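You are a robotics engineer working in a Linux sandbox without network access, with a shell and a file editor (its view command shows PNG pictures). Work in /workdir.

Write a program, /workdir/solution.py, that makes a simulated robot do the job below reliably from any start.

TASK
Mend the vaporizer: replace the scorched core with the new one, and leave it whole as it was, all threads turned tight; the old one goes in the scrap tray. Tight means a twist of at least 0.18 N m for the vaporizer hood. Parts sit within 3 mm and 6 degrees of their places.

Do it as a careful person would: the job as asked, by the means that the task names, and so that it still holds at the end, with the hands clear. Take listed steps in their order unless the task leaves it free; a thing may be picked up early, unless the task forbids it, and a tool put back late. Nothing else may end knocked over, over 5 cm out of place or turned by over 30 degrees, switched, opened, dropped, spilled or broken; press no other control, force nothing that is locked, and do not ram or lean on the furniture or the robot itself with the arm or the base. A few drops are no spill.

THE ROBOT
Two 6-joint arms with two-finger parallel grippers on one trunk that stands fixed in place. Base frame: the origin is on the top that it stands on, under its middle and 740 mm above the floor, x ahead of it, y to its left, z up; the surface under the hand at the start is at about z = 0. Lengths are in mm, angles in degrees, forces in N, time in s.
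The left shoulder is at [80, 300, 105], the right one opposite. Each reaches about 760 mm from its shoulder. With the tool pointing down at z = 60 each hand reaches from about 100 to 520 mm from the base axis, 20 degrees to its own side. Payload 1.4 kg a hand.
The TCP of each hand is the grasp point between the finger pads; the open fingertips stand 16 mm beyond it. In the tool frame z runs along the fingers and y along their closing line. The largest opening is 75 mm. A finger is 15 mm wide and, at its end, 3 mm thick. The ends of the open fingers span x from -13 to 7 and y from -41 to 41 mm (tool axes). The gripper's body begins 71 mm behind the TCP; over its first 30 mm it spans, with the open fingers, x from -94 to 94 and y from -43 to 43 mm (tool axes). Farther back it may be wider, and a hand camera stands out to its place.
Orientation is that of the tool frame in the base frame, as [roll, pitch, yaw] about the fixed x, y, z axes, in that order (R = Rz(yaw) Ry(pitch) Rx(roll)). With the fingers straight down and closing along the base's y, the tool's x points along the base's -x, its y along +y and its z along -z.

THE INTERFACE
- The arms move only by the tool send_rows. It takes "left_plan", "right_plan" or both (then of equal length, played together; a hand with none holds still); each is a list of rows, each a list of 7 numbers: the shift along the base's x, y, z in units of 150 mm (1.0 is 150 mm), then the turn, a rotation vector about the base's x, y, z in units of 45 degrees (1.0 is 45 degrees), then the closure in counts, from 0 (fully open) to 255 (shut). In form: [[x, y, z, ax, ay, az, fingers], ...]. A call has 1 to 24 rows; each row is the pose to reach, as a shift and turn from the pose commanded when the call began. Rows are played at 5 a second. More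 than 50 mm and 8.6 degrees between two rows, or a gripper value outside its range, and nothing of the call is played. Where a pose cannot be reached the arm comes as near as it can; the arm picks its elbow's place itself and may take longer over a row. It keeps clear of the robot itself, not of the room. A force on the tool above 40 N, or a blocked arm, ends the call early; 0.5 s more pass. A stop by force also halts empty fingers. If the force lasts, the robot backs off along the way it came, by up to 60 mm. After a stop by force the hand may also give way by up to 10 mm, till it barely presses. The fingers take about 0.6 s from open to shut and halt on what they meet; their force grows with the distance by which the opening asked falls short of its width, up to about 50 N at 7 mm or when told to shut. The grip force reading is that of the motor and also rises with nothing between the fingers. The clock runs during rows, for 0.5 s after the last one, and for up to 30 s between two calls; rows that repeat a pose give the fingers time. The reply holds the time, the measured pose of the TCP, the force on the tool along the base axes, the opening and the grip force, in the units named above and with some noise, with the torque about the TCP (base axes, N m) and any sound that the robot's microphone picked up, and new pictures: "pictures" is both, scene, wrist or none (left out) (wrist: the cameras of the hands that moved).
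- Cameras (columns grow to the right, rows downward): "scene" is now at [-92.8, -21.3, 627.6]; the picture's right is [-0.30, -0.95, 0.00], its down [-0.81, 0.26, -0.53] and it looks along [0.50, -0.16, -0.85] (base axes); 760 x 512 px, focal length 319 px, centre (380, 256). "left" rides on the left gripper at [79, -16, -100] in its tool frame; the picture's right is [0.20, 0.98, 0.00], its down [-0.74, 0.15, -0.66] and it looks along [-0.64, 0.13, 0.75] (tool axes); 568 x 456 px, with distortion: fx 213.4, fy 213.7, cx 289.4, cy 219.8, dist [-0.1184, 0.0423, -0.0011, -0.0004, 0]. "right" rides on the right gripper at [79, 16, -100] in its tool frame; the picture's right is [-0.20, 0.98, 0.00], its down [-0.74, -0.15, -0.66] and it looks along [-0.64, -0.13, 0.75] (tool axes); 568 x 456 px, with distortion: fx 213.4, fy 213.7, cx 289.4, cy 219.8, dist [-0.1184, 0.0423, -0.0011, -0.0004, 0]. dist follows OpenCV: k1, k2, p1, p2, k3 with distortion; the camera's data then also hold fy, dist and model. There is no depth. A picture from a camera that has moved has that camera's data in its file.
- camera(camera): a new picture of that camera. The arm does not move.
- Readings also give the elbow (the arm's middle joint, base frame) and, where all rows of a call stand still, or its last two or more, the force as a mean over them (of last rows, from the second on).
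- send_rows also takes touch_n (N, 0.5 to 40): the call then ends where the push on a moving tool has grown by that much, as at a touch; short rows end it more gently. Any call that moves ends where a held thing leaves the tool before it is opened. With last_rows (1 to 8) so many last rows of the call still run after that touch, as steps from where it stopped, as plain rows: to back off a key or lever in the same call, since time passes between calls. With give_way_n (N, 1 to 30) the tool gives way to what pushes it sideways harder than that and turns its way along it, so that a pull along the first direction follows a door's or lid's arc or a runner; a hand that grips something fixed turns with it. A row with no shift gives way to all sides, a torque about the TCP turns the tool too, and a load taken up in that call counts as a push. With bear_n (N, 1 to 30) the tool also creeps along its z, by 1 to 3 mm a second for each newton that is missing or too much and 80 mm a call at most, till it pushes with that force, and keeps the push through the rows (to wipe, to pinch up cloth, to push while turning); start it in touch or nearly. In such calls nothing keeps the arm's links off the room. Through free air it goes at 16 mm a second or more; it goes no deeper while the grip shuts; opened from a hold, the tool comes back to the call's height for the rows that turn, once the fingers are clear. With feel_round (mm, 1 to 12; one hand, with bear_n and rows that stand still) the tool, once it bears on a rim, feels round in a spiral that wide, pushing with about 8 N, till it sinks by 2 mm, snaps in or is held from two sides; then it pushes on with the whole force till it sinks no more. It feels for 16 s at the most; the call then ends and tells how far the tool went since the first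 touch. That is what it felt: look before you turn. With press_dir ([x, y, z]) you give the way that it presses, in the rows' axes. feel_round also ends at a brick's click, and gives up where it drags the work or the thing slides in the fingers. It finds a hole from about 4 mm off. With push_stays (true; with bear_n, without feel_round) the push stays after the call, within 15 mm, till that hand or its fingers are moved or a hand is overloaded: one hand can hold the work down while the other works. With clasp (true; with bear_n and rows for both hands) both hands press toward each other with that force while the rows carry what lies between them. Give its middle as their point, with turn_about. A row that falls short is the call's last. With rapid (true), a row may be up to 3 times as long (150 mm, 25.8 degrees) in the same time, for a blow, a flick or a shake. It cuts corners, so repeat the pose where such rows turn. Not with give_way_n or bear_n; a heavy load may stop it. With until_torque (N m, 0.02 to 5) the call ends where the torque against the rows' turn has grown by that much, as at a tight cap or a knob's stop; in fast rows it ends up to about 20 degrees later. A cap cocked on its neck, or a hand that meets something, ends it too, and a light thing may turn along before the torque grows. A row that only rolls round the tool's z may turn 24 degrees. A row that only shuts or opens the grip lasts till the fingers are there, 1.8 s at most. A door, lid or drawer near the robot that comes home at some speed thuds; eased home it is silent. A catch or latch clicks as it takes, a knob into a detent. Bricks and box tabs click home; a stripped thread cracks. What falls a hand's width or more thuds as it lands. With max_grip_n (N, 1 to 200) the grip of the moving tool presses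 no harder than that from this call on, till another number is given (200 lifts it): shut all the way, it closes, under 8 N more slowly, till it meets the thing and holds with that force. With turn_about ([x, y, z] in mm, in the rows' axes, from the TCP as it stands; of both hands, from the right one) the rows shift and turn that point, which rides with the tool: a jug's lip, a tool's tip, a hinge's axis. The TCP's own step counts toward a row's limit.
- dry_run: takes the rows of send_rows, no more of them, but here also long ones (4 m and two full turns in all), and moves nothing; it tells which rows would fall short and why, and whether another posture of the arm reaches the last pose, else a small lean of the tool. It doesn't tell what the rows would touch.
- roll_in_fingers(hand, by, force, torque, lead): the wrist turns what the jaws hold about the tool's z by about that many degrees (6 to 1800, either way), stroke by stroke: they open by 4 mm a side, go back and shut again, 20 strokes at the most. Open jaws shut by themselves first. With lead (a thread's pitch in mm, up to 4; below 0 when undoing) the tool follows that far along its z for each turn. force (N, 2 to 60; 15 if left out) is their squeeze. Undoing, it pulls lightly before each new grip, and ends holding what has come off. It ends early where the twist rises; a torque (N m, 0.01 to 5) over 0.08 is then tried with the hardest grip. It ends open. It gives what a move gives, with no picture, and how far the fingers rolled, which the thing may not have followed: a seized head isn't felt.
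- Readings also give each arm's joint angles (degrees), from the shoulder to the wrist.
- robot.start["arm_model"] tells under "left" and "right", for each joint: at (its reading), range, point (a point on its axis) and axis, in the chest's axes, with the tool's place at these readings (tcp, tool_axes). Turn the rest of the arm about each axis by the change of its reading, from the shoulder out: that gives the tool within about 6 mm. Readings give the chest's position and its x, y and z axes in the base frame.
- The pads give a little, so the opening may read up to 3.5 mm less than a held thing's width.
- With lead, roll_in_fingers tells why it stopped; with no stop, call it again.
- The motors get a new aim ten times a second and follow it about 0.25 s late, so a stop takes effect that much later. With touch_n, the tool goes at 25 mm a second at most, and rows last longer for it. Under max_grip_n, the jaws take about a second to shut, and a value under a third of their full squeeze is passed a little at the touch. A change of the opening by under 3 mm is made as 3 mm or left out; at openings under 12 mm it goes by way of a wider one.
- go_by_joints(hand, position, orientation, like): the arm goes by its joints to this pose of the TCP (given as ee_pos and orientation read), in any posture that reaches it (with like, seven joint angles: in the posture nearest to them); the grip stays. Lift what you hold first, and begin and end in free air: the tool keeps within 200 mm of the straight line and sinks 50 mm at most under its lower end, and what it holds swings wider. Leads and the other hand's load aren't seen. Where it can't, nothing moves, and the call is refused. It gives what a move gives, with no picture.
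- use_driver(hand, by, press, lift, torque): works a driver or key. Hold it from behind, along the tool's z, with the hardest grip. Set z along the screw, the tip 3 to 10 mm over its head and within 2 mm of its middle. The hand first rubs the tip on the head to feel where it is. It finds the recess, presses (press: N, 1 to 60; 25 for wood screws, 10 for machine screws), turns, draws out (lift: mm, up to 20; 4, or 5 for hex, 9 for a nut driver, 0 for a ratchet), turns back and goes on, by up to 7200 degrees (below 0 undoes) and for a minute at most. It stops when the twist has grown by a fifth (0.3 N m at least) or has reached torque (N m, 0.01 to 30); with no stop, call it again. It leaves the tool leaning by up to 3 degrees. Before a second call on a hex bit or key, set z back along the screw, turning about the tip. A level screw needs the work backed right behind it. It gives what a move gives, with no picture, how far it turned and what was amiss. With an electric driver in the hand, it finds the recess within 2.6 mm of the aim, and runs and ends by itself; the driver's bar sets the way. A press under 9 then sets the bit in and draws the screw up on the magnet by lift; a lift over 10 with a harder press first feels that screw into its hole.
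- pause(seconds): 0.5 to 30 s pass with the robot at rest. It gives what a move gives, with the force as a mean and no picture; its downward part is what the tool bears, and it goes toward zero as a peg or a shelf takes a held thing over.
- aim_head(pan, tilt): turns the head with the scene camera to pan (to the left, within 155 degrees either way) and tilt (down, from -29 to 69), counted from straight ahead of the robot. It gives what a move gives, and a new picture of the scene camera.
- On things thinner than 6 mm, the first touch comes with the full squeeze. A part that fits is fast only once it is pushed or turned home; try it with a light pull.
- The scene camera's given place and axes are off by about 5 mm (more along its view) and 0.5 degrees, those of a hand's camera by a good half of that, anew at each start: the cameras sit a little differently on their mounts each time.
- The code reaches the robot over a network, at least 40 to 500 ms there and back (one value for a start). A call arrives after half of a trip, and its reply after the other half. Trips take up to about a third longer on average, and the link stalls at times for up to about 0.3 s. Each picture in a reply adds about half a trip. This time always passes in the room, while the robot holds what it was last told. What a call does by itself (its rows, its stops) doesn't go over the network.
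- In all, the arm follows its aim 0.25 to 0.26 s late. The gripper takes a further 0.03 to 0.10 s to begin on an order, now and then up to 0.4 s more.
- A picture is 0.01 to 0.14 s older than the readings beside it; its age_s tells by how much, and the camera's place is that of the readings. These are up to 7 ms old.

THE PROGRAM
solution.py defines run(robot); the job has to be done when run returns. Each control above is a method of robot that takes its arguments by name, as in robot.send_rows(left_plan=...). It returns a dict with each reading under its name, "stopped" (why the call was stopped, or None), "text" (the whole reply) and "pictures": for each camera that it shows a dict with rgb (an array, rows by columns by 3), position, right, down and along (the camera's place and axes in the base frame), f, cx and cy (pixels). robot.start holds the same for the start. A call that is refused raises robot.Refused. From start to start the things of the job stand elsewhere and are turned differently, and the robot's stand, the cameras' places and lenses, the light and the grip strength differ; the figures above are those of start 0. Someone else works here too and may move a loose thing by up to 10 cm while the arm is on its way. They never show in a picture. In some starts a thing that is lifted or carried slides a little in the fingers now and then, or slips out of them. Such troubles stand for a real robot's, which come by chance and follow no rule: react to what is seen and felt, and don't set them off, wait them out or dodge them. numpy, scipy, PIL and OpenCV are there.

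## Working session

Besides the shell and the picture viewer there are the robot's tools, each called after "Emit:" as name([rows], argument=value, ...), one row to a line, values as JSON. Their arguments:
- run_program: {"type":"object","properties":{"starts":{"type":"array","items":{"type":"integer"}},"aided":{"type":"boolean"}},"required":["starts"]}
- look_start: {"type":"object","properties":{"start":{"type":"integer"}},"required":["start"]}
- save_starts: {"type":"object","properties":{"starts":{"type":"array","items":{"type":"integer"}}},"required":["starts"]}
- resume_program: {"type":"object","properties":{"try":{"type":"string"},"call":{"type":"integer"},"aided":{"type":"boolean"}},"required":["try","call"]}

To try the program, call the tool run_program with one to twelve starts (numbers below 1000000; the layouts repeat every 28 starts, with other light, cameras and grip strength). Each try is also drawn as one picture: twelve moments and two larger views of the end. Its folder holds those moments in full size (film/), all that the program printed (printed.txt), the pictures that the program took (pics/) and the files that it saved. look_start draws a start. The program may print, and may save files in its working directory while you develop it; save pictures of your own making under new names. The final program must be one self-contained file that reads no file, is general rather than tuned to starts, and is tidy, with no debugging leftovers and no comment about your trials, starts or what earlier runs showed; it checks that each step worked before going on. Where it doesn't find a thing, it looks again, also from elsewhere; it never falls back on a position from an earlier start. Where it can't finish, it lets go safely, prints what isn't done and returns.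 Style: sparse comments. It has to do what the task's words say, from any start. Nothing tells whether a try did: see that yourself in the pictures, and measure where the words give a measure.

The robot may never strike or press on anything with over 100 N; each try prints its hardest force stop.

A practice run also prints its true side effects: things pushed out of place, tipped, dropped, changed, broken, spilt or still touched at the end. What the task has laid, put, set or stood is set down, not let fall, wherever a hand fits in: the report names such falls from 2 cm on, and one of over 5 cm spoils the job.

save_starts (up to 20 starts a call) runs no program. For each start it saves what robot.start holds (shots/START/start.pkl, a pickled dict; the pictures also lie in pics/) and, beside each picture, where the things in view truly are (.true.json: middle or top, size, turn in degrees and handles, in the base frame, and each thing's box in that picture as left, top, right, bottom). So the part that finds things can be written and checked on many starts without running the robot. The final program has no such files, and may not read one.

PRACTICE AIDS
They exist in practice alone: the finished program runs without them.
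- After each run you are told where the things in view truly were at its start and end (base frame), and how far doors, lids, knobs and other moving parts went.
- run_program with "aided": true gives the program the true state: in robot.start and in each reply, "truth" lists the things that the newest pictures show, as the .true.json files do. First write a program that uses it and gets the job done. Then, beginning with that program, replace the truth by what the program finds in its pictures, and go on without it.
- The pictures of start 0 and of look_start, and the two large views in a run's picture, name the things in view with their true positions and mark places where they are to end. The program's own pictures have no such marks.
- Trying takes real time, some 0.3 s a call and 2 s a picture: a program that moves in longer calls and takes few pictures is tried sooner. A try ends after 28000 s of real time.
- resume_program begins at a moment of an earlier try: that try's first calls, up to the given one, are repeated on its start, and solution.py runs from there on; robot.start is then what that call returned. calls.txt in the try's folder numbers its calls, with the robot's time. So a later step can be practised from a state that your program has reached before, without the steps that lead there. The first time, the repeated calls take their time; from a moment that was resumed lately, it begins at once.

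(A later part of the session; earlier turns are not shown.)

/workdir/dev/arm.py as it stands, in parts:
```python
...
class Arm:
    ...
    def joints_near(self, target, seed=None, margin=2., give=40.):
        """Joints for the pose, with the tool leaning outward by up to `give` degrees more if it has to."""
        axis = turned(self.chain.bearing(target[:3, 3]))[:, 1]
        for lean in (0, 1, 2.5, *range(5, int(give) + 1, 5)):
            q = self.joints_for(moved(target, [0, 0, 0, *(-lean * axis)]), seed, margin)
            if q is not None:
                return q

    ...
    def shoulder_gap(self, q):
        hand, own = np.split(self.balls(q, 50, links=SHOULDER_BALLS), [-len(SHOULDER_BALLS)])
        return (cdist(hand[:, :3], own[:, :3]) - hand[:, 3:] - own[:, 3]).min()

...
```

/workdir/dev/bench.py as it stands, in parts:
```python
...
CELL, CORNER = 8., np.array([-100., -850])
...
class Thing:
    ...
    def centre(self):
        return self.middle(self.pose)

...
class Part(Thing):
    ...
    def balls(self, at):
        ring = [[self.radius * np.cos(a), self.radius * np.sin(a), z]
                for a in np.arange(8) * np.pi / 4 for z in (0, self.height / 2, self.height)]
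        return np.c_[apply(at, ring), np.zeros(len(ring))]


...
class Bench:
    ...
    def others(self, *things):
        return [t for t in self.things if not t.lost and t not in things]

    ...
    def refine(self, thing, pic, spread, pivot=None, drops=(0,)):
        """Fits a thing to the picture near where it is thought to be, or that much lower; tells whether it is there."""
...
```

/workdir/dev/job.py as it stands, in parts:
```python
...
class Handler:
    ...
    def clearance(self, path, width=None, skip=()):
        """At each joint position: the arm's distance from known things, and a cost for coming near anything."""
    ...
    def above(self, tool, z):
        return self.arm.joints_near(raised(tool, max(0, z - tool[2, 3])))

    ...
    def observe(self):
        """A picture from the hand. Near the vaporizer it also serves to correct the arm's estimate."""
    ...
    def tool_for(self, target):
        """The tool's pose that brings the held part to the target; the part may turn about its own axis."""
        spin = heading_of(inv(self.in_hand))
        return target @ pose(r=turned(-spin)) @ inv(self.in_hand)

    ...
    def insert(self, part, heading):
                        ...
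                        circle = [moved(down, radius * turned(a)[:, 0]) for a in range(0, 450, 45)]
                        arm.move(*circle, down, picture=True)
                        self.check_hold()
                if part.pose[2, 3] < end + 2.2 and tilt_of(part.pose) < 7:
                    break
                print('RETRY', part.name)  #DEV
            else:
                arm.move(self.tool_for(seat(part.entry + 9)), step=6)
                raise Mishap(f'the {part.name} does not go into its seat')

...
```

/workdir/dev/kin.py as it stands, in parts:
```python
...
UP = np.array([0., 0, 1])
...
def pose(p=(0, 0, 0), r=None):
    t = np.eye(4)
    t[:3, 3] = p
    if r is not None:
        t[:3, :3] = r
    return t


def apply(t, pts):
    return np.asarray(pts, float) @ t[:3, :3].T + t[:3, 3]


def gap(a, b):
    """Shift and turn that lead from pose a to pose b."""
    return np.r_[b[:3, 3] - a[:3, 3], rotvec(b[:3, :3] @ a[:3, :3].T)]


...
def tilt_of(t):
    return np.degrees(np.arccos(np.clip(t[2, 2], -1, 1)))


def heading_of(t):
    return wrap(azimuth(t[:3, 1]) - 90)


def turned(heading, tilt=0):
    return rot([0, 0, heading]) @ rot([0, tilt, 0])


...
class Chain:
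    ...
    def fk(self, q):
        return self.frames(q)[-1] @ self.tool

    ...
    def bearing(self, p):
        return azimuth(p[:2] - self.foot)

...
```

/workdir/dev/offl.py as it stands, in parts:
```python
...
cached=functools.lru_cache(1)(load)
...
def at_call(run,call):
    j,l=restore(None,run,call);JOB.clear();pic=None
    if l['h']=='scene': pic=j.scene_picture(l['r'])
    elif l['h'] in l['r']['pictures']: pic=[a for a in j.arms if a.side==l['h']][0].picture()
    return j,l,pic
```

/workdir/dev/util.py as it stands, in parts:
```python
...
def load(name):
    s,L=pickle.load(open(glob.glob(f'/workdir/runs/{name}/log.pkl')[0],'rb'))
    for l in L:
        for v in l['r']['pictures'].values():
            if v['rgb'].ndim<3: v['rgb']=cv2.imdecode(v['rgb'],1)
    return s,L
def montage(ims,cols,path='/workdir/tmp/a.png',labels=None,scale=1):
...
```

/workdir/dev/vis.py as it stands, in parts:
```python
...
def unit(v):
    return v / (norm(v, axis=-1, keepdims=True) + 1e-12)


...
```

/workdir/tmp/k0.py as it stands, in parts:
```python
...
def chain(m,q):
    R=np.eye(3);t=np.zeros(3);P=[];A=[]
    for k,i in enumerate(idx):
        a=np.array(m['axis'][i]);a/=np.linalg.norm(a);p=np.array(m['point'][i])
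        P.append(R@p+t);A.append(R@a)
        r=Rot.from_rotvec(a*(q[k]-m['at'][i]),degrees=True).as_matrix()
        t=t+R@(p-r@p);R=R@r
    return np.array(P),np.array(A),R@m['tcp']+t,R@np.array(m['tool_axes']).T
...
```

```bash
cd /workdir; cat dev/offl.py tmp/map1.py tmp/p2.py dev/crop.py; python3 - <<'E'
import json
for t in json.load(open('/workdir/shots/21/pics/000_scene.true.json')):
    if t['name'] in('leaflet','mouthpiece'): print(t)
E
for s in 329 357 385 413; do echo $s; grep -n 'travel\|MOVED\|plan mouth\|MISHAP' runs/042_start$s/out.txt | awk '!/travel/ || $3>14' | cut -c1-150; done
```

```text
# offline helpers
from util import *
import bench,job
from job import *
exec(open('/workdir/dev/devhead.py').read().split('def restore')[0].split('def note(a)')[0])
exec('def restore'+open('/workdir/dev/devhead.py').read().split('def restore')[1].replace("pickle.load(open(f'/workdir/runs/{run}/log.pkl','rb'))","cached(run)"))
import functools
cached=functools.lru_cache(1)(load)
LAST={}
def _seen(th,at,found,pic,*more): LAST.update(at=at,merit=found,more=more)
bench.seen=_seen
TN={'vaporizer':'desk vaporizer'}
def at_call(run,call):
    j,l=restore(None,run,call);JOB.clear();pic=None
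    if l['h']=='scene': pic=j.scene_picture(l['r'])
    elif l['h'] in l['r']['pictures']: pic=[a for a in j.arms if a.side==l['h']][0].picture()
    return j,l,pic
from offl import *
import io,contextlib
ims=[];lab=[]
for a in sys.argv[1:]:
    run,cs=a.split(':')
    for c in map(int,cs.split(',')):
        with contextlib.redirect_stdout(io.StringIO()): j,l,pic=at_call(run,c)
        b=j.bench
        im=np.dstack([b.bare*255,(b.room>0)*160,(128+b.room).clip(0,255)]).astype(np.uint8)[::-1,::-1];im=cv2.resize(im,None,fx=3,fy=3,interpolation=0)
        for t in b.others():
            x,y=(t.centre[:2]-CORNER)/CELL*3;cv2.circle(im,(int(im.shape[1]-y),int(im.shape[0]-x)),int(t.radius*3/8),(0,0,0),1)
        ims.append(im);lab.append(run[9:]+':'+str(c))
montage(ims,2,labels=lab)
from offl import *
import time
class Stop(Exception): pass
def stop(*a,**k): raise Stop
for a in sys.argv[1:]:
    run,call,name,goal,*other=a.split(':');j,l,pic=at_call(run,int(call));b=j.bench;th=getattr(b,name)
    if pic is not None: b.accept(th,b.sight(th,pic),-5)
    t0=time.time();print(a,th.centre,tilt_of(th.pose).round(),wrap(azimuth(th.pose[:3,2])-j.arm.chain.bearing(th.centre)).round(),b.place_of(th))
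    if other:
        j.arm.q=j.arm.joints_near(j.lookout(40*np.sign(j.arm.chain.foot[1])));j.arm=j.idle
    for x in j.arms: x.send=stop
    try: print('view',j.view_of(th)[:3,3]);j.transfer(th,goal)
    except Stop: pass
    except Trouble as e: print(repr(e))
    print(round(time.time()-t0,1),'s')
# crop.py half k RUN:call,call ...
from util import *
half,k=int(sys.argv[1]),float(sys.argv[2]);ims=[];lab=[]
for a in sys.argv[3:]:
    run,calls=a.split(':');s,L=load(run)
    for i in map(int,calls.split(',')):
        r=L[i-1]['r']
        for h,d in r['pictures'].items():
            p=Picture(d);ims.append(overlay(p,[],k=k,box=(apply(readT(r,h),[0,0,25]),half) if half and h!='scene' else None));lab.append(f'{run}:{i}')
montage(ims,max(1,1500//max(i.shape[1] for i in ims)),labels=lab)
329
35:   travel 36.3 clear 42.1 rows 14
42:   travel 33.6 clear 45.9 rows 21
46:   travel 43.2 clear 19.7 rows 5
132:   travel 30.7 clear 15.7 rows 14
154:   travel 21.6 clear 17.0 rows 13
221:   travel 24.4 clear 15.2 rows 20
241:   travel 22.7 clear 8.7 rows 11
273:   travel 26.9 clear 6.7 rows 5
297:   travel 24.9 clear 6.6 rows 14
323:   travel 32.9 clear 10.4 rows 14
413:   travel 17.6 clear 21.8 rows 15
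417:   plan mouthpiece inf None
418:   plan mouthpiece 30.1 (23, np.int64(-92), np.float64(-22.0), np.float64(77.0), np.float64(98.0), array([378.12, 192.03,  16.59]))
420:   travel 20.7 clear 20.8 rows 3
428:   travel 19.7 clear 33.7 rows 15
442:   plan mouthpiece 9.6 (23, np.int64(60), np.float64(-103.0), np.float64(-48.0), np.float64(0.0), array([241.15, 273.82, 146.  ]))
454:   travel 1106.0 clear -10.5 rows 22
455:MISHAP the left arm has no free way
480:   plan mouthpiece 9.2 (23, np.int64(68), np.float64(-102.0), np.float64(12.0), np.float64(0.0), array([241.06, 274.08, 146.  ]))
491:   travel 34.0 clear 6.8 rows 26
357
39:   travel 24.2 clear 23.2 rows 3
40:MOVED leaflet [515.0, 480.0, 133.0] [520.0, 486.0, 133.0] -106.0 -106.0
44:   travel 35.6 clear 13.8 rows 14
126:   travel 30.7 clear 16.2 rows 14
148:   travel 21.7 clear 16.9 rows 13
205:   travel 25.3 clear 14.6 rows 21
225:   travel 23.2 clear 8.7 rows 12
258:   travel 28.0 clear 6.6 rows 5
285:   travel 25.1 clear 6.5 rows 14
312:   travel 32.6 clear 10.7 rows 14
402:   travel 21.0 clear 22.1 rows 15
406:   plan mouthpiece inf None
407:   plan mouthpiece 28.7 (23, np.int64(-100), np.float64(-23.0), np.float64(76.0), np.float64(98.0), array([386.44, 183.95,  16.59]))
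409:   travel 31.0 clear 23.5 rows 4
416:   travel 20.7 clear 34.7 rows 15
431:   plan mouthpiece 9.2 (23, np.int64(64), np.float64(-104.0), np.float64(12.0), np.float64(0.0), array([240.45, 275.07, 146.  ]))
442:   travel 33.8 clear 6.9 rows 26
385
35:   travel 25.8 clear 41.2 rows 14
51:   travel 24.4 clear 23.3 rows 3
52:MOVED leaflet [515.0, 480.0, 133.0] [518.0, 485.0, 133.0] -106.0 -106.0
56:   travel 34.6 clear 13.8 rows 14
138:   travel 30.8 clear 15.6 rows 14
140:MISHAP stopped in row 15 (left hand): the held thing left the tool; the commanded pose is now the measured one
184:   travel 21.5 clear 17.3 rows 13
296:   travel 24.3 clear 13.4 rows 17
316:   travel 23.3 clear 8.7 rows 11
348:   travel 27.3 clear 7.8 rows 6
372:MISHAP the herb chamber is not in the fingers
399:   travel 24.0 clear 7.8 rows 14
421:   travel 14.6 clear 23.0 rows 15
435:   travel 34.0 clear 9.9 rows 16
521:   travel 17.8 clear 21.7 rows 15
525:   plan mouthpiece inf None
526:   plan mouthpiece 30.1 (23, np.int64(-100), np.float64(-22.0), np.float64(76.0), np.float64(98.0), array([386.44, 183.95,  16.59]))
528:   travel 29.8 clear 20.7 rows 4
535:   travel 21.1 clear 37.9 rows 15
550:   plan mouthpiece 9.7 (23, np.int64(68), np.float64(-105.0), np.float64(12.0), np.float64(0.0), array([240.32, 275.83, 146.  ]))
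561:   travel 34.5 clear 6.5 rows 26
413
35:   travel 51.5 clear 40.6 rows 13
51:   travel 23.9 clear 22.3 rows 3
52:MOVED leaflet [515.0, 480.0, 133.0] [518.0, 485.0, 133.0] -106.0 -106.0
56:   travel 34.2 clear 13.8 rows 14
138:   travel 30.9 clear 15.5 rows 14
160:   travel 21.7 clear 16.2 rows 13
162:MISHAP stopped in row 9 (left hand): the held thing left the tool; the commanded pose is now the measured one
231:   travel 24.4 clear 16.4 rows 17
251:   travel 23.0 clear 8.7 rows 11
283:   travel 26.5 clear 7.3 rows 5
307:   travel 24.0 clear 7.2 rows 11
438:   travel 28.0 clear 7.2 rows 16
474:   travel 32.8 clear 11.0 rows 14
568:   plan mouthpiece inf None
569:   plan mouthpiece 28.4 (23, np.int64(-92), np.float64(-23.0), np.float64(79.0), np.float64(98.0), array([369.2 , 208.23,  16.59]))
571:   travel 14.7 clear 20.9 rows 3
578:   travel 18.9 clear 31.5 rows 15
593:   plan mouthpiece 9.7 (23, np.int64(60), np.float64(-102.0), np.float64(-48.0), np.float64(0.0), array([240.42, 275.49, 146.  ]))
605:   travel 1488.7 clear -13.8 rows 22
606:MISHAP the left arm has no free way
632:   plan mouthpiece 8.9 (23, np.int64(64), np.float64(-102.0), np.float64(12.0), np.float64(0.0), array([240.31, 276.07, 146.  ]))
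644:   travel 34.1 clear 7.1 rows 26Traceback (most recent call last):
  File "<stdin>", line 3, in <module>
TypeError: string indices must be integers, not 'str'
```

```bash
cd /workdir; cat > tmp/v1.py <<'E'
from offl import *
import io,contextlib
ims=[];lab=[]
for a in sys.argv[1:]:
  run,cs=a.split(':')
  for c in map(int,cs.split(',')):
    with contextlib.redirect_stdout(io.StringIO()): j,l,pic=at_call(run,c)
    b=j.bench;a=j.arm
    print(c,a.pose[:3,3],'head',heading_of(a.pose).round(),'lean',(180-tilt_of(a.pose)).round(),'bearing',a.chain.bearing(a.pose[:3,3]).round(),j.clearance([a.q]))
    k=9;im=np.dstack([b.bare*255,(b.room>0)*160,(128+b.room).clip(0,255)]).astype(np.uint8)[::-1,::-1];im=cv2.resize(im,None,fx=k,fy=k,interpolation=0)
    P=lambda p:(int(im.shape[1]-(p[1]-CORNER[1]+4)/CELL*k),int(im.shape[0]-(p[0]-CORNER[0]+4)/CELL*k))
    for t in b.others(): cv2.circle(im,P(t.centre),int(t.radius*k/8),(0,0,0),1)
    for x in a.balls(a.q,a.width): cv2.circle(im,P(x),int(x[3]*k/8),(0,int(min(255,x[2])),0),1)
    t=TRUTH['leaflet'];cv2.circle(im,P(t['centre']),5,(255,255,0),-1)
    u,v=P([720,720]);u2,v2=P([150,50]);ims.append(cv2.resize(im[v:v2,u:u2],(500,425)));lab.append(str(c))
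    ims.append(cv2.resize(pic.rgb.astype(np.uint8),(500,425)));lab.append(str(c))
print(TRUTH['leaflet'])
montage(ims[::2]+ims[1::2],len(ims)//2,labels=lab[::2]*2)
E
./py tmp/v1.py 042_start301:7,8,9
```

```text
7 [242.06 275.83 230.8 ] head -8.0 lean 20.0 bearing -8.0 (array([15.05]), array([1.17]))
8 [425.74 242.06 117.55] head 52.0 lean 30.0 bearing -9.0 (array([46.35]), array([11.84]))
9 [428.63 244.08  57.06] head -9.0 lean 15.0 bearing -9.0 (array([18.68]), array([6.58]))
{'name': 'leaflet', 'centre': [557.0, 464.0, 133.0], 'size': [420.0, 193.0, 265.0], 'yaw': -95.0, 'tilt': 0, 'foot_top_z': [0.0, 265.0]}
```

View /workdir/tmp/a.png

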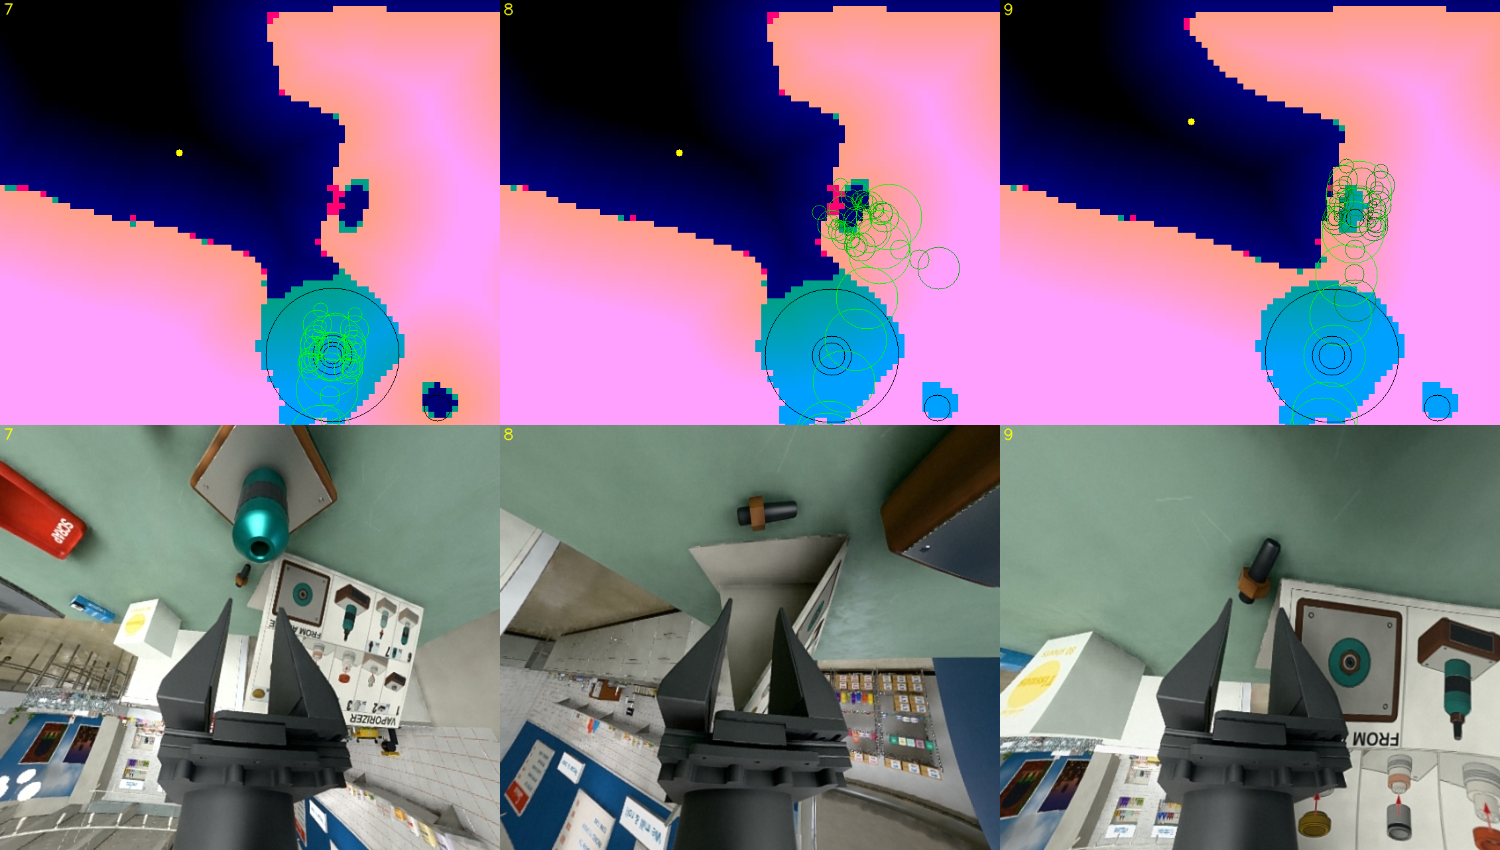

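```bash
cd /workdir; sed -n 436,462p runs/042_start329/out.txt | grep -v 'resid\|sight' | cut -c1-170; echo; grep -n -B14 -A3 'MISHAP the left arm cannot' runs/042_start301/out.txt | grep -v 'resid\|sight' | cut -c1-170; echo; grep -n -A62 -m1 'mouthpiece>seat' runs/042_start142/out.txt | grep -v 'resid\|sight' | cut -c1-170
```

```text
225 mouthpiece>seat [375.5 170.   57.4] lag [-1.7  0.2 -4.9 -0. ] F [0.0, 0.0, -0.8] Mz -0.02 w 46.0 0.0
226 mouthpiece>seat [376.1 170.   59.3] lag [-1.   0.4 -3.   0.1] F [-0.9, 0.2, 0.3] Mz 0.0 w 34.0 0.1
   travel 4.5 clear 12.9 rows 23
227 mouthpiece>seat [371.9 166.7  62. ] lag [2.  0.1 7.  0.4] F [0.0, -0.6, 0.6] Mz 0.0 w 34.0 0.0
   fit mouthpiece 14.45 any 1 [372.8 164.7  12.1] tilt 97.7 moved [-1.4 -1.4 -1. ] ERR [-5.2  0.7  1.1] ttilt 100
   plan mouthpiece 9.6 (23, np.int64(60), np.float64(-103.0), np.float64(-48.0), np.float64(0.0), array([241.15, 273.82, 146.  ]))
228 mouthpiece>seat [371.9 166.6  61.6] lag [1.8 0.3 5.7 0.4] F [-0.4, 0.0, 0.0] Mz 0.0 w 46.0 0.0
   travel 2.7 clear 26.5 rows 21
229 mouthpiece>seat [373.8 163.2  65.5] lag [ 1.7 -2.3  7.7 -0. ] F [0.5, -0.4, 1.2] Mz 0.0 w 46.0 0.1
230 mouthpiece>seat [373.7 163.2  65.5] lag [ 1.4 -2.1  6.9  0.1] F [0.5, -0.3, 1.2] Mz 0.01 w 46.0 0.1
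   fit mouthpiece 0.85 [371.7 167.5  11. ] tilt 97.7 moved [-1.1  2.8 -1.1] ERR [-6.3  3.5 -0. ] ttilt 100
231 mouthpiece>seat [372.7 166.6  21.4] lag [ 2.6 -0.9  5.9  0.1] F [-1.1, 0.5, 0.8] Mz -0.03 w 46.0 0.1
232 mouthpiece>seat [370.4 167.3  18.1] lag [1.6 0.4 3.7 0.1] F [1.1, -0.2, 0.4] Mz 0.03 w 46.0 0.2
233 mouthpiece>seat [370.4 167.2  18. ] lag [1.6 0.1 3.6 0.1] F [-1.0, 1.6, 1.1] Mz -0.02 w 27.0 22.2
234 mouthpiece>seat [371.2 166.7  42.4] lag [-0.3  1.7 -6.   0.1] F [-0.9, -0.2, -1.5] Mz -0.02 w 27.0 21.8
   fit mouthpiece 0.76 [371.2 165.7  36.2] tilt 98.4 moved [ 0.1 -1.6  0.8] ERR [-6.8  1.7  1.2] ttilt 101
   travel 1106.0 clear -10.5 rows 22
MISHAP the left arm has no free way
235 mouthpiece>seat [370.9 167.1  42.1] lag [-0.2  0.5 -0.3  0. ] F [-1.0, 0.2, 0.3] Mz -0.01 w 27.0 22.1
236 mouthpiece>seat [370.8 166.9  65.8] lag [-1.7  0.9 -5.1  0.1] F [-0.5, 0.1, -1.5] Mz 0.03 w 27.0 21.6
   travel 8.2 clear 45.0 rows 1
237 mouthpiece>seat [371.5 167.1  51.3] lag [-0.7 -1.5  5.   0.2] F [-0.1, 0.3, 0.8] Mz 0.0 w 27.0 22.5
238 mouthpiece>seat [371.5 167.   28.2] lag [-0.8 -2.3  2.9  0.1] F [-0.6, -0.7, 0.6] Mz 0.04 w 27.0 21.5
239 mouthpiece>seat [372.7 167.2  18.2] lag [ 0.6 -2.1  4.9  0.3] F [-2.5, 0.6, 3.5] Mz -0.14 w 27.0 22.1
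240 mouthpiece>seat [372.7 166.5  18.1] lag [ 1.3 -1.4  9.8  0.5] F [-0.4, 0.7, 3.1] Mz -0.04 w 27.0 22.2

445-230 mouthpiece>seat [401.5 206.   21.7] lag [ 0.4 -1.   5.3 -0.2] F [0.6, 0.0, 1.3] Mz 0.0 w 46.6 0.1
446-231 mouthpiece>seat [400.3 206.6  19.4] lag [-0.8 -0.2  2.9 -0.1] F [0.3, -0.5, 1.8] Mz 0.0 w 27.1 23.3
447-232 mouthpiece>seat [399.7 207.3  43. ] lag [-2.5  1.  -6.7 -0.1] F [0.6, -0.4, -1.5] Mz 0.02 w 27.1 23.9
448-   fit mouthpiece 0.65 [399.9 206.8  36.5] tilt 97.5 moved [ 0.3 -0.2  0.8] ERR [-7.1  2.8  1.5] ttilt 100
449-   travel 661.0 clear -5.6 rows 22
450-233 mouthpiece>seat [233.9 279.4 190.9] lag [-2.5  0.5 -1.5 -0.1] F [0.3, 0.6, 0.9] Mz 0.0 w 27.1 23.3
453-   fit mouthpiece 0.66 [238.4 274.  192.3] tilt 1.0 moved [-0.1  0.2 -0.1] ERR [-6.6  2.   1.3] ttilt 2
454-234 mouthpiece>seat [235.7 279.6 185.1] lag [-0.   0.6 -0.3 -0.1] F [0.6, 1.3, 1.5] Mz 0.01 w 27.1 23.2
455-235 mouthpiece>seat [235.9 278.1 171.9] lag [0.6 0.7 3.6 0. ] F [0.1, 0.9, 3.7] Mz -0.01 w 27.1 23.7
457-   fit mouthpiece 0.88 [239.8 274.3 173.1] tilt 0.7 moved [-0.7  0.5 -0.5] ERR [-7.2  2.3  0.1] ttilt 1
458-236 mouthpiece>seat [235.9 278.9 171.7] lag [ 0.4  1.5  3.1 -0.1] F [1.1, -0.6, 0.4] Mz 0.03 w 46.0 0.1
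459:MISHAP the left arm cannot reach [236. 279. 222.]
460-237 mouthpiece>seat [235.8 279.3 171.2] lag [-0.1  0.5 -0.6 -0.1] F [0.1, 0.3, 0.8] Mz 0.03 w 46.0 0.1
461-238 mouthpiece>seat [235.8 279.4 200.6] lag [-0.3 -0.  -1.9 -0. ] F [0.0, -1.1, -0.8] Mz -0.01 w 46.0 0.2
462-239 mouthpiece>seat [235.7 279.5 200.3] lag [-0.4 -0.  -2.2 -0.1] F [-0.5, -0.8, -2.1] Mz 0.01 w 34.0 0.0

451:237 mouthpiece>seat [402.5 186.7 190.6] lag [-0.9 -0.3  1.1  0.2] F [-2.7, -0.5, -0.7] Mz -0.01 w 34.4 0.0
452-   travel 2.9 clear 14.9 rows 17
453-238 mouthpiece>seat [322.4  49.2  85.1] lag [0.3 0.4 5.4 0.7] F [-0.7, 0.0, 1.1] Mz 0.0 w 34.4 0.2
455-   fit mouthpiece 14.1 any 1 [326.1  46.3  24.8] tilt 0.0 moved [ 1.4  0.4 -1.3] ERR [ 2.1  0.3 -2.2] ttilt 0
456-   plan mouthpiece 0.4 (41, 20, np.float64(-44.0), np.float64(-19.0), np.float64(0.0), array([403.52, 184.15, 146.  ]))
457-239 mouthpiece>seat [322.3  48.9  45. ] lag [-0.1 -0.8  1.8  0.1] F [-1.1, 0.4, 0.3] Mz -0.03 w 34.4 0.1
458-240 mouthpiece>seat [322.3  48.9  44.8] lag [-0.1 -0.8  1.6  0. ] F [-0.4, 0.3, 1.1] Mz 0.01 w 15.5 25.4
459-241 mouthpiece>seat [321.8  49.8  68.1] lag [-1.9  1.8 -8.  -0.1] F [-0.2, 0.0, -1.6] Mz -0.01 w 15.5 25.1
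460-   fit mouthpiece 0.69 [326.   46.6  47.4] tilt 1.0 moved [ 1.1 -0.1 -0.6] ERR [ 3.  -1.4 -2.6] ttilt 1
461-   travel 30.8 clear 8.1 rows 15
462-242 mouthpiece>seat [399.9 186.2 210.1] lag [ 1.8  0.5 -4.8 -0.2] F [3.0, -0.1, 2.6] Mz -0.03 w 15.5 25.7
465-   fit mouthpiece 0.74 [406.2 184.7 188.1] tilt 1.9 moved [ 1.  -0.2 -1.1] ERR [ 5.2  1.7 -3.9] ttilt 1
466-243 mouthpiece>seat [396.3 186.3 206.1] lag [ 0.4  1.4 -2.8  0.1] F [2.3, -1.0, 2.2] Mz 0.0 w 15.5 25.9
467-244 mouthpiece>seat [395.6 186.7 201.6] lag [-0.5  1.   9.9  0.4] F [0.9, 0.2, 5.9] Mz 0.02 w 15.5 25.4
469-   fit mouthpiece 0.79 [404.  184.7 180. ] tilt 0.9 moved [ 0.7 -0.2 -0.7] ERR [ 7.   1.7 -5. ] ttilt 3
470-WIGGLE mouthpiece 2.5
471-245 mouthpiece>seat [395.9 186.7 201.8] lag [ 0.2  1.2 10.2 -0.2] F [0.3, 0.6, 4.9] Mz -0.05 w 15.5 25.8
473-   fit mouthpiece 0.79 [404.4 184.6 179.7] tilt 0.4 moved [ 0.2 -0.  -0.3] ERR [ 7.4  1.6 -5.3] ttilt 3
474-WIGGLE mouthpiece 4
475-246 mouthpiece>seat [396.2 186.4 202.1] lag [ 0.3  1.1 10.4 -0.1] F [1.9, 0.9, 5.4] Mz -0.01 w 15.5 25.5
477-   fit mouthpiece 0.8 [404.8 184.2 179.5] tilt 0.8 moved [ 0.2 -0.1 -0.3] ERR [ 6.8  1.2 -5.5] ttilt 3
478-RETRY mouthpiece
479-247 mouthpiece>seat [394.8 186.2 216. ] lag [-0.4  1.  -0.8 -0.3] F [-2.2, 0.8, -1.2] Mz 0.01 w 15.5 25.3
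481-   fit mouthpiece 0.74 [403.8 183.7 193.3] tilt 0.3 moved [ 0.2 -0.1 -0.2] ERR [ 7.8  1.7 -5.7] ttilt 4
482-248 mouthpiece>seat [395.6 186.6 207.4] lag [ 0.6 -0.9 -2.6 -0.3] F [2.1, -0.5, 1.9] Mz 0.0 w 15.5 25.6
483-249 mouthpiece>seat [393.9 186.8 201.8] lag [-0.7 -0.2  9.  -0.1] F [0.9, -0.3, 4.7] Mz -0.02 w 15.5 25.9
485-   fit mouthpiece 0.79 [403.3 184.2 179.7] tilt 0.5 moved [-0.1  0.   0.1] ERR [ 7.3  1.2 -5.3] ttilt 4
486-WIGGLE mouthpiece 2.5
487-250 mouthpiece>seat [393.9 186.2 202.2] lag [ 0.  -0.7  9.6 -0.1] F [1.2, -0.6, 5.3] Mz -0.05 w 15.5 26.1
489-   fit mouthpiece 0.81 [403.4 183.6 179.8] tilt 0.2 moved [ 0.1 -0.1 -0.1] ERR [ 7.4  0.6 -5.2] ttilt 5
490-WIGGLE mouthpiece 4
491-251 mouthpiece>seat [394.  185.8 202.3] lag [-0.3 -0.1  9.5 -0.5] F [1.2, 0.9, 5.2] Mz -0.02 w 15.5 25.8
493-   fit mouthpiece 0.77 [403.3 183.1 179.9] tilt 0.7 moved [-0.1  0.1  0.1] ERR [ 7.3  0.1 -5.1] ttilt 5
494-RETRY mouthpiece
495-252 mouthpiece>seat [393.9 185.7 217.3] lag [-1.7  0.2  0.6 -0.3] F [-1.5, 0.8, -2.0] Mz -0.02 w 15.5 25.9
497-   fit mouthpiece 0.74 [403.  182.9 194.8] tilt 0.8 moved [ 0.  -0.   0.1] ERR [ 8.   0.9 -5.2] ttilt 4
498-253 mouthpiece>seat [395.1 186.2 208.3] lag [-0.3 -1.5 -1.4 -0.1] F [1.1, -0.9, 1.8] Mz 0.01 w 15.5 26.1
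499-254 mouthpiece>seat [393.9 186.7 201.9] lag [-0.8  0.5  9.3 -0.4] F [-0.2, -0.5, 6.0] Mz -0.03 w 15.5 25.8
501-   fit mouthpiece 0.76 [403.3 183.9 179.7] tilt 0.4 moved [ 0.  -0.  -0.1] ERR [ 8.3  0.9 -5.3] ttilt 4
502-WIGGLE mouthpiece 2.5
503-255 mouthpiece>seat [393.7 186.  202.1] lag [-0.3 -0.2  9.6 -0.5] F [0.7, -0.1, 4.6] Mz 0.0 w 15.5 25.6
505-   fit mouthpiece 0.81 [403.1 183.2 179.7] tilt 0.3 moved [ 0.1 -0.  -0.1] ERR [ 8.1  0.2 -5.3] ttilt 4
506-WIGGLE mouthpiece 4
507-256 mouthpiece>seat [393.9 186.3 202.2] lag [-0.9 -0.2  9.6 -0.4] F [0.0, -0.8, 5.2] Mz 0.0 w 15.5 25.7
509-   fit mouthpiece 0.79 [403.4 183.5 179.7] tilt 0.1 moved [ 0.  -0.  -0.1] ERR [ 7.4  0.5 -5.3] ttilt 4
510-RETRY mouthpiece
511-257 mouthpiece>seat [394.2 186.5 217.2] lag [-1.2  0.2  0.4 -0.3] F [-2.5, -0.1, -2.0] Mz -0.01 w 15.5 25.3
513-   fit mouthpiece 0.74 [403.7 183.8 194.6] tilt 1.2 moved [ 0.1 -0.   0.1] ERR [ 7.7  0.8 -5.4] ttilt 4
```

```bash
cd /workdir; for f in runs/03[5-9]*/out.txt runs/04*/out.txt; do r=$(grep -h '^WIGGLE\|^RETRY\|does not go into' $f | sed 's/WIGGLE/W/;s/RETRY/R/;s/MISHAP the//;s/does not go into its seat/FAIL/;s/herb //;s/vaporizer //;s/ 2.5//;s/ 4$//' | sort | uniq -c | tr -s ' ' | tr '\n' ';'); [ -n "$r" ] && echo "${f:5:12} $r"; done; ls runs/03[5-9]*/out.txt runs/04*/out.txt | wc -l; grep -n -B24 -A8 -m1 'WIGGLE herb' runs/042_start413/out.txt | grep -v 'resid\|sight' | cut -c1-170
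```

```text
036_start168  1 R seal ring;
038_start224  1 W mouthpiece;
038_start225  1 R seal ring;
038_start227  1 W mouthpiece;
038_start228  2 W chamber;
038_start229  1 W mouthpiece;
038_start231  1 W mouthpiece;
038_start232  1 W mouthpiece;
038_start242  1 R seal ring;
039_start236  1 W mouthpiece;
039_start237  1 W mouthpiece;
040_start253  1 W mouthpiece;
040_start258  1 W mouthpiece;
042_start142  1 mouthpiece FAIL; 4 R mouthpiece; 10 W mouthpiece;
042_start413  3 R chamber; 8 W chamber;
80
294-138 ring>seat [241.2 290.1 138.7] lag [-1.3  0.9 -2.   0.1] F [-0.6, -0.5, -0.8] Mz 0.01 w 21.0 0.1
296-   fit seal ring 15.73 any 1 [240.6 274.9  92.7] tilt 0.9 moved [0.3 0.9 0.7] ERR [-6.4  1.9  0.7] ttilt 0
297-   travel 3.2 clear 13.8 rows 12
298-139 chamber>seat [304.3 404.6  66.5] lag [ 0.5  0.5  2.9 -0.2] F [-0.1, -0.3, 0.9] Mz 0.03 w 21.0 0.0
300-   fit herb chamber 10.54 any 1 [306.6 405.6  18.3] tilt 0.0 moved [-0.8 -0.2 -1.2] ERR [-6.4  3.6  1.3] ttilt 0
301-   plan herb chamber 3.9 (17, 15, np.float64(23.0), np.float64(-8.0), np.float64(0.0), array([240.33, 274.03,  97.  ]))
302-140 chamber>seat [304.8 404.5  66.5] lag [ 1.1  0.3  2.9 -0.1] F [0.9, 0.1, 0.6] Mz 0.05 w 57.0 0.0
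303-141 chamber>seat [303.1 404.5  27.8] lag [ 1.1 -0.   4.4  0.3] F [0.0, -0.1, 1.1] Mz 0.02 w 57.0 0.0
304-142 chamber>seat [302.3 404.7  25.6] lag [0.3 0.3 2.1 0.3] F [0.9, 0.9, 1.2] Mz 0.0 w 36.2 23.1
305-143 chamber>seat [302.3 405.   50.9] lag [-2.  -0.3 -5.3  0.1] F [0.5, -0.4, -1.1] Mz 0.04 w 36.2 23.0
306-   fit herb chamber 0.76 [305.3 406.2  44.8] tilt 0.8 moved [-0.8 -0.6  1.2] ERR [-7.7  3.2  2.8] ttilt 1
307-   travel 24.0 clear 7.2 rows 11
308-144 chamber>seat [236.4 276.2 136.7] lag [-0.3  2.3  0.4  0.6] F [0.7, 0.4, 0.7] Mz 0.02 w 36.2 23.2
311-   fit herb chamber 0.85 [239.3 275.6 130.6] tilt 0.1 moved [-0.1 -0.   0.1] ERR [-7.7  1.6  2.6] ttilt 1
312-145 chamber>seat [237.8 276.3 129.8] lag [ 0.6  1.6  0.6 -0. ] F [1.7, 1.5, 0.9] Mz 0.0 w 36.2 23.5
313-146 chamber>seat [238.6 274.1 130.1] lag [ 1.7  0.1  0.8 -0.1] F [0.9, 0.2, 0.9] Mz -0.02 w 36.2 23.2
314-147 chamber>seat [237.3 274.7 129.4] lag [ 1.   0.4  0.1 -0.1] F [-0.1, 1.3, -0.6] Mz -0.05 w 36.2 22.6
315-148 chamber>seat [237.4 275.  122.2] lag [0.3 0.6 6.1 0.4] F [0.1, -1.1, 4.4] Mz 0.03 w 36.2 23.3
317-   fit herb chamber 0.75 [239.5 274.4 117.1] tilt 0.3 moved [-1.   0.1  0.7] ERR [-8.5  1.4  3.1] ttilt 1
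318:WIGGLE herb chamber 2.5
319-149 chamber>seat [237.7 274.8 122.5] lag [ 3.2 -0.4  6.6 -0.1] F [-0.5, 0.3, 5.8] Mz -0.01 w 36.2 23.2
321-   fit herb chamber 0.79 [239.8 274.2 117.2] tilt 0.1 moved [-0.  -0.  -0.1] ERR [-8.2  1.2  3.2] ttilt 1
322-WIGGLE herb chamber 4
323-150 chamber>seat [237.6 274.7 122.6] lag [ 3.  -0.2  6.8 -0.3] F [-0.5, -0.1, 4.4] Mz -0.01 w 36.2 22.9
325-   fit herb chamber 0.72 [239.2 274.1 117.8] tilt 0.6 moved [-0.4 -0.   0.5] ERR [-8.8  1.1  3.8] ttilt 1
326-RETRY herb chamber
```

```bash
cd /workdir; cat > tmp/mh.py <<'E'
from offl import *
import io,contextlib,glob,os
def variant(name):
    def ch(self):
        arm, part = self.arm, self.held
        pic, tips = self.observe(), apply(arm.pose, [9 * UP, 16 * UP])
        S=np.kron(np.eye(2), arm.pose[:3, :3]) * [2.5, .5, 2.5, .7, 4, .01]
        if name=='ray':
            r=unit(part.centre-pic.pose[:3,3]);S[:3]-=.8*np.outer(r,r)@S[:3]
        if name=='tight': S=np.kron(np.eye(2), arm.pose[:3, :3]) * [.7, .5, .7, .7, 2, .01]
        self.bench.refine(part, pic, S, tips[0], (0, 7, 14))
        self.in_hand = inv(arm.pose) @ part.pose
    return ch
for d in sorted(glob.glob('/workdir/runs/04[02]*/log.pkl')):
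    run=d.split('/')[-2];s,L=cached(run)
    C=[i+1 for i,l in enumerate(L) if l.get('held')=='mouthpiece' and l['tag']=='mouthpiece>seat' and l['r']['pictures']]
    C=[c for c in C if c<C[0]+7][:3];out=[]
    for v in('old','ray','tight'):
        ih=None
        for c in C[:2]:
            with contextlib.redirect_stdout(io.StringIO()):
                j,l,pic=at_call(run,c)
                if ih is not None: j.in_hand=ih
                try: variant(v)(j)
                except Trouble: pass
                ih=j.in_hand
        b=j.bench;e=b.mouth.centre-b.base.centre-(np.array(TRUTH['mouthpiece']['centre'])-TRUTH['desk vaporizer']['centre'])
        out.append((turned(-heading_of(j.arm.pose))@e).round(1))
    print(run,C,j.hold.height,*out,'spin',round((TRUTH['mouthpiece']['yaw']-heading_of(j.arm.pose))%60))
E
timeout 560 ./py tmp/mh.py
```

```text
040_start252 [220, 221, 224] 41 [ 1.7 -0.5 -0.1] [ 1.7 -0.6 -0.2] [ 1.8 -0.6 -0.2] spin 37
040_start253 [203, 204, 206] 41 [-76.3 -23.1  -0.4] [-75.9 -23.1  -0.7] [-76.  -23.1  -0.7] spin 53
040_start255 [309, 311, 313] 23 [ 2.3 -1.5  1.6] [ 1.1 -1.3  0.8] [ 1.3 -1.3  1. ] spin 32
040_start256 [228, 229, 231] 41 [0.1 0.2 1. ] [ 1.3 -0.  -0.1] [ 1.2 -0.  -0.1] spin 57
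040_start257 [218, 219, 221] 41 [-0.1  0.3  1.1] [0.6 0.2 0.4] [0.8 0.2 0.1] spin 47
040_start258 [223, 224, 226] 41 [ 3.  -0.1 -2.4] [ 2.5 -0.  -1.9] [ 2.7 -0.  -2.2] spin 14
040_start259 [244, 245, 247] 41 [-0.3  0.5  0.3] [ 0.1  0.5 -0.1] [ 0.2  0.4 -0.1] spin 44
040_start260 [212, 213, 217] 41 [ 0.3  0.3 -0. ] [ 0.5  0.2 -0.3] [ 1.   0.2 -0.6] spin 48
040_start261 [214, 215, 217] 41 [ 2.6  0.  -2.1] [ 2.6  0.  -2.1] [ 2.7  0.  -2.1] spin 6
040_start262 [261, 262, 264] 41 [-0.  -0.2  0.3] [ 0.4 -0.1 -0. ] [ 0.3 -0.1  0.1] spin 9
040_start268 [225, 226, 228] 41 [ 0.5  0.3 -0.3] [ 1.3  0.4 -1. ] [ 1.5  0.4 -1.3] spin 22
040_start270 [249, 250, 252] 41 [-39.4  34.4   1.5] [-38.3  34.5   0.8] [-38.4  34.4   0.9] spin 9
042_start142 [241, 242, 244] 41 [ 5.5  1.2 -4.9] [ 5.3  1.2 -4.6] [ 3.1  0.8 -2.3] spin 34
042_start301 [216, 217] 23 [2.  0.8 0.9] [1.5 0.8 1.3] [1.6 0.8 1.3] spin 30
042_start304 [242, 243, 247] 41 [0.  0.5 0.9] [ 1.1  0.4 -0.2] [1.  0.5 0. ] spin 4
042_start310 [241, 242, 244] 41 [ 3.2  0.1 -2.9] [ 2.3  0.  -1.9] [ 2.6  0.  -2.1] spin 34
042_start329 [219, 220] 23 [-0.9 -0.3  1.9] [0.5 0.1 0.6] [0.4 0.  0.8] spin 30
042_start357 [213, 214] 23 [ 3.8  1.6 -0.9] [2.9 1.1 0.4] [3.  1.2 0.2] spin 30
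042_start385 [269, 270] 23 [-1.4 -0.1  1.7] [-0.7  0.1  0.8] [-0.7  0.1  0.9] spin 29
042_start413 [282, 283] 23 [3.4 0.8 0.2] [2.4 0.6 1.2] [2.4 0.6 1.2] spin 30
```

```bash
cd /workdir; cat > tmp/t3.py <<'E'
from offl import *
j,l,pic=at_call('042_start329',234);a=j.arm;b=j.bench
for h in(-48,-28,-8,12):
    goal=j.tool_for(pose([*b.base.centre[:2],167],turned(h)));end=a.joints_near(goal)
    print(h,a.q,end)
    if end is None: continue
    print(gap(goal,a.chain.fk(end)),j.clearance([end]),a.shoulder_gap(end))
    for z in(192,224,252):
        w=[a.q,j.above(a.pose,z),j.above(goal,z),end]
        if any(q is None for q in w): print(z,[q is None for q in w]);continue
        path=np.vstack([np.linspace(p,q,9)[1:] for p,q in zip(w,w[1:])])
        print(z,j.clearance(path)[0].round(),np.array([a.shoulder_gap(q) for q in path]).min())
E
./py tmp/t3.py
```

```text
-48 [ 43.4   38.65  87.63  74.82 120.79 -50.86] [-36.3  -35.47 123.25  81.98  29.71 -77.13]
[ 4.46  0.99  3.56 -1.    0.04  0.65] (array([6.79]), array([3.79])) 34.726913122349885
192 [ 45.  45.  45.  45.  45.  45.  45.  45.  45.  45.  17.  -5. -11. -19.  -9.   7.   7.   7.   7.   7.   7.   7.   7.   7.] 34.726913122349885
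224 [False, False, True, False]
252 [False, False, True, False]
-28 [ 43.4   38.65  87.63  74.82 120.79 -50.86] [-27.73 -55.49 132.04  57.92  43.3  -34.21]
[ 4.73 -0.3   6.05 -1.34 -0.64  0.31] (array([6.8]), array([3.79])) 7.902385286008467
192 [45. 45. 45. 45. 45. 45. 45. 45. 45. 45. 29.  9. -1. -3.  2.  7.  7.  7.  7.  7.  7.  7.  7.  7.] 7.902385286008467
224 [45. 45. 45. 45. 45. 45. 45. 45. 45. 45. 43. 26. 19. 22. 29. 37. 33. 30. 26. 22. 18. 15. 11.  7.] 7.902385286008467
252 [45. 45. 45. 45. 45. 45. 45. 45. 45. 45. 45. 45. 42. 45. 45. 45. 45. 45. 44. 37. 29. 22. 14.  7.] 7.902385286008467
-8 [ 43.4   38.65  87.63  74.82 120.79 -50.86] [  6.93 -65.32 135.8   47.81  87.97   1.76]
[ 5.19 -4.02  7.56 -2.43 -1.28  0.16] (array([6.63]), array([3.88])) 7.715558532311718
192 [45. 45. 45. 45. 45. 45. 45. 45. 45. 45. 43. 26. 16. 11.  8.  7.  7.  7.  7.  7.  7.  7.  7.  7.] 7.715558532311718
224 [45. 45. 45. 45. 45. 45. 45. 45. 45. 45. 45. 45. 41. 37. 36. 37. 33. 30. 26. 22. 18. 14. 10.  7.] 7.715558532311718
252 [45. 45. 45. 45. 45. 45. 45. 45. 45. 45. 45. 45. 45. 45. 45. 45. 45. 45. 44. 36. 29. 22. 14.  7.] 7.715558532311718
12 [ 43.4   38.65  87.63  74.82 120.79 -50.86] [ 43.17 -56.33 132.36  57.36 134.25  37.69]
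[ 3.99 -7.    4.33 -3.3  -1.08  0.23] (array([6.43]), array([3.99])) 31.7874678808962
192 [45. 45. 45. 45. 45. 45. 45. 45. 45. 45. 45. 43. 31. 23. 14.  6.  6.  6.  6.  6.  6.  6.  6.  6.] 31.7874678808962
224 [45. 45. 45. 45. 45. 45. 45. 45. 45. 45. 45. 45. 45. 45. 42. 37. 33. 29. 26. 22. 18. 14. 10.  6.] 31.7874678808962
252 [45. 45. 45. 45. 45. 45. 45. 45. 45. 45. 45. 45. 45. 45. 45. 45. 45. 45. 44. 36. 29. 22. 14.  6.] 31.7874678808962
```

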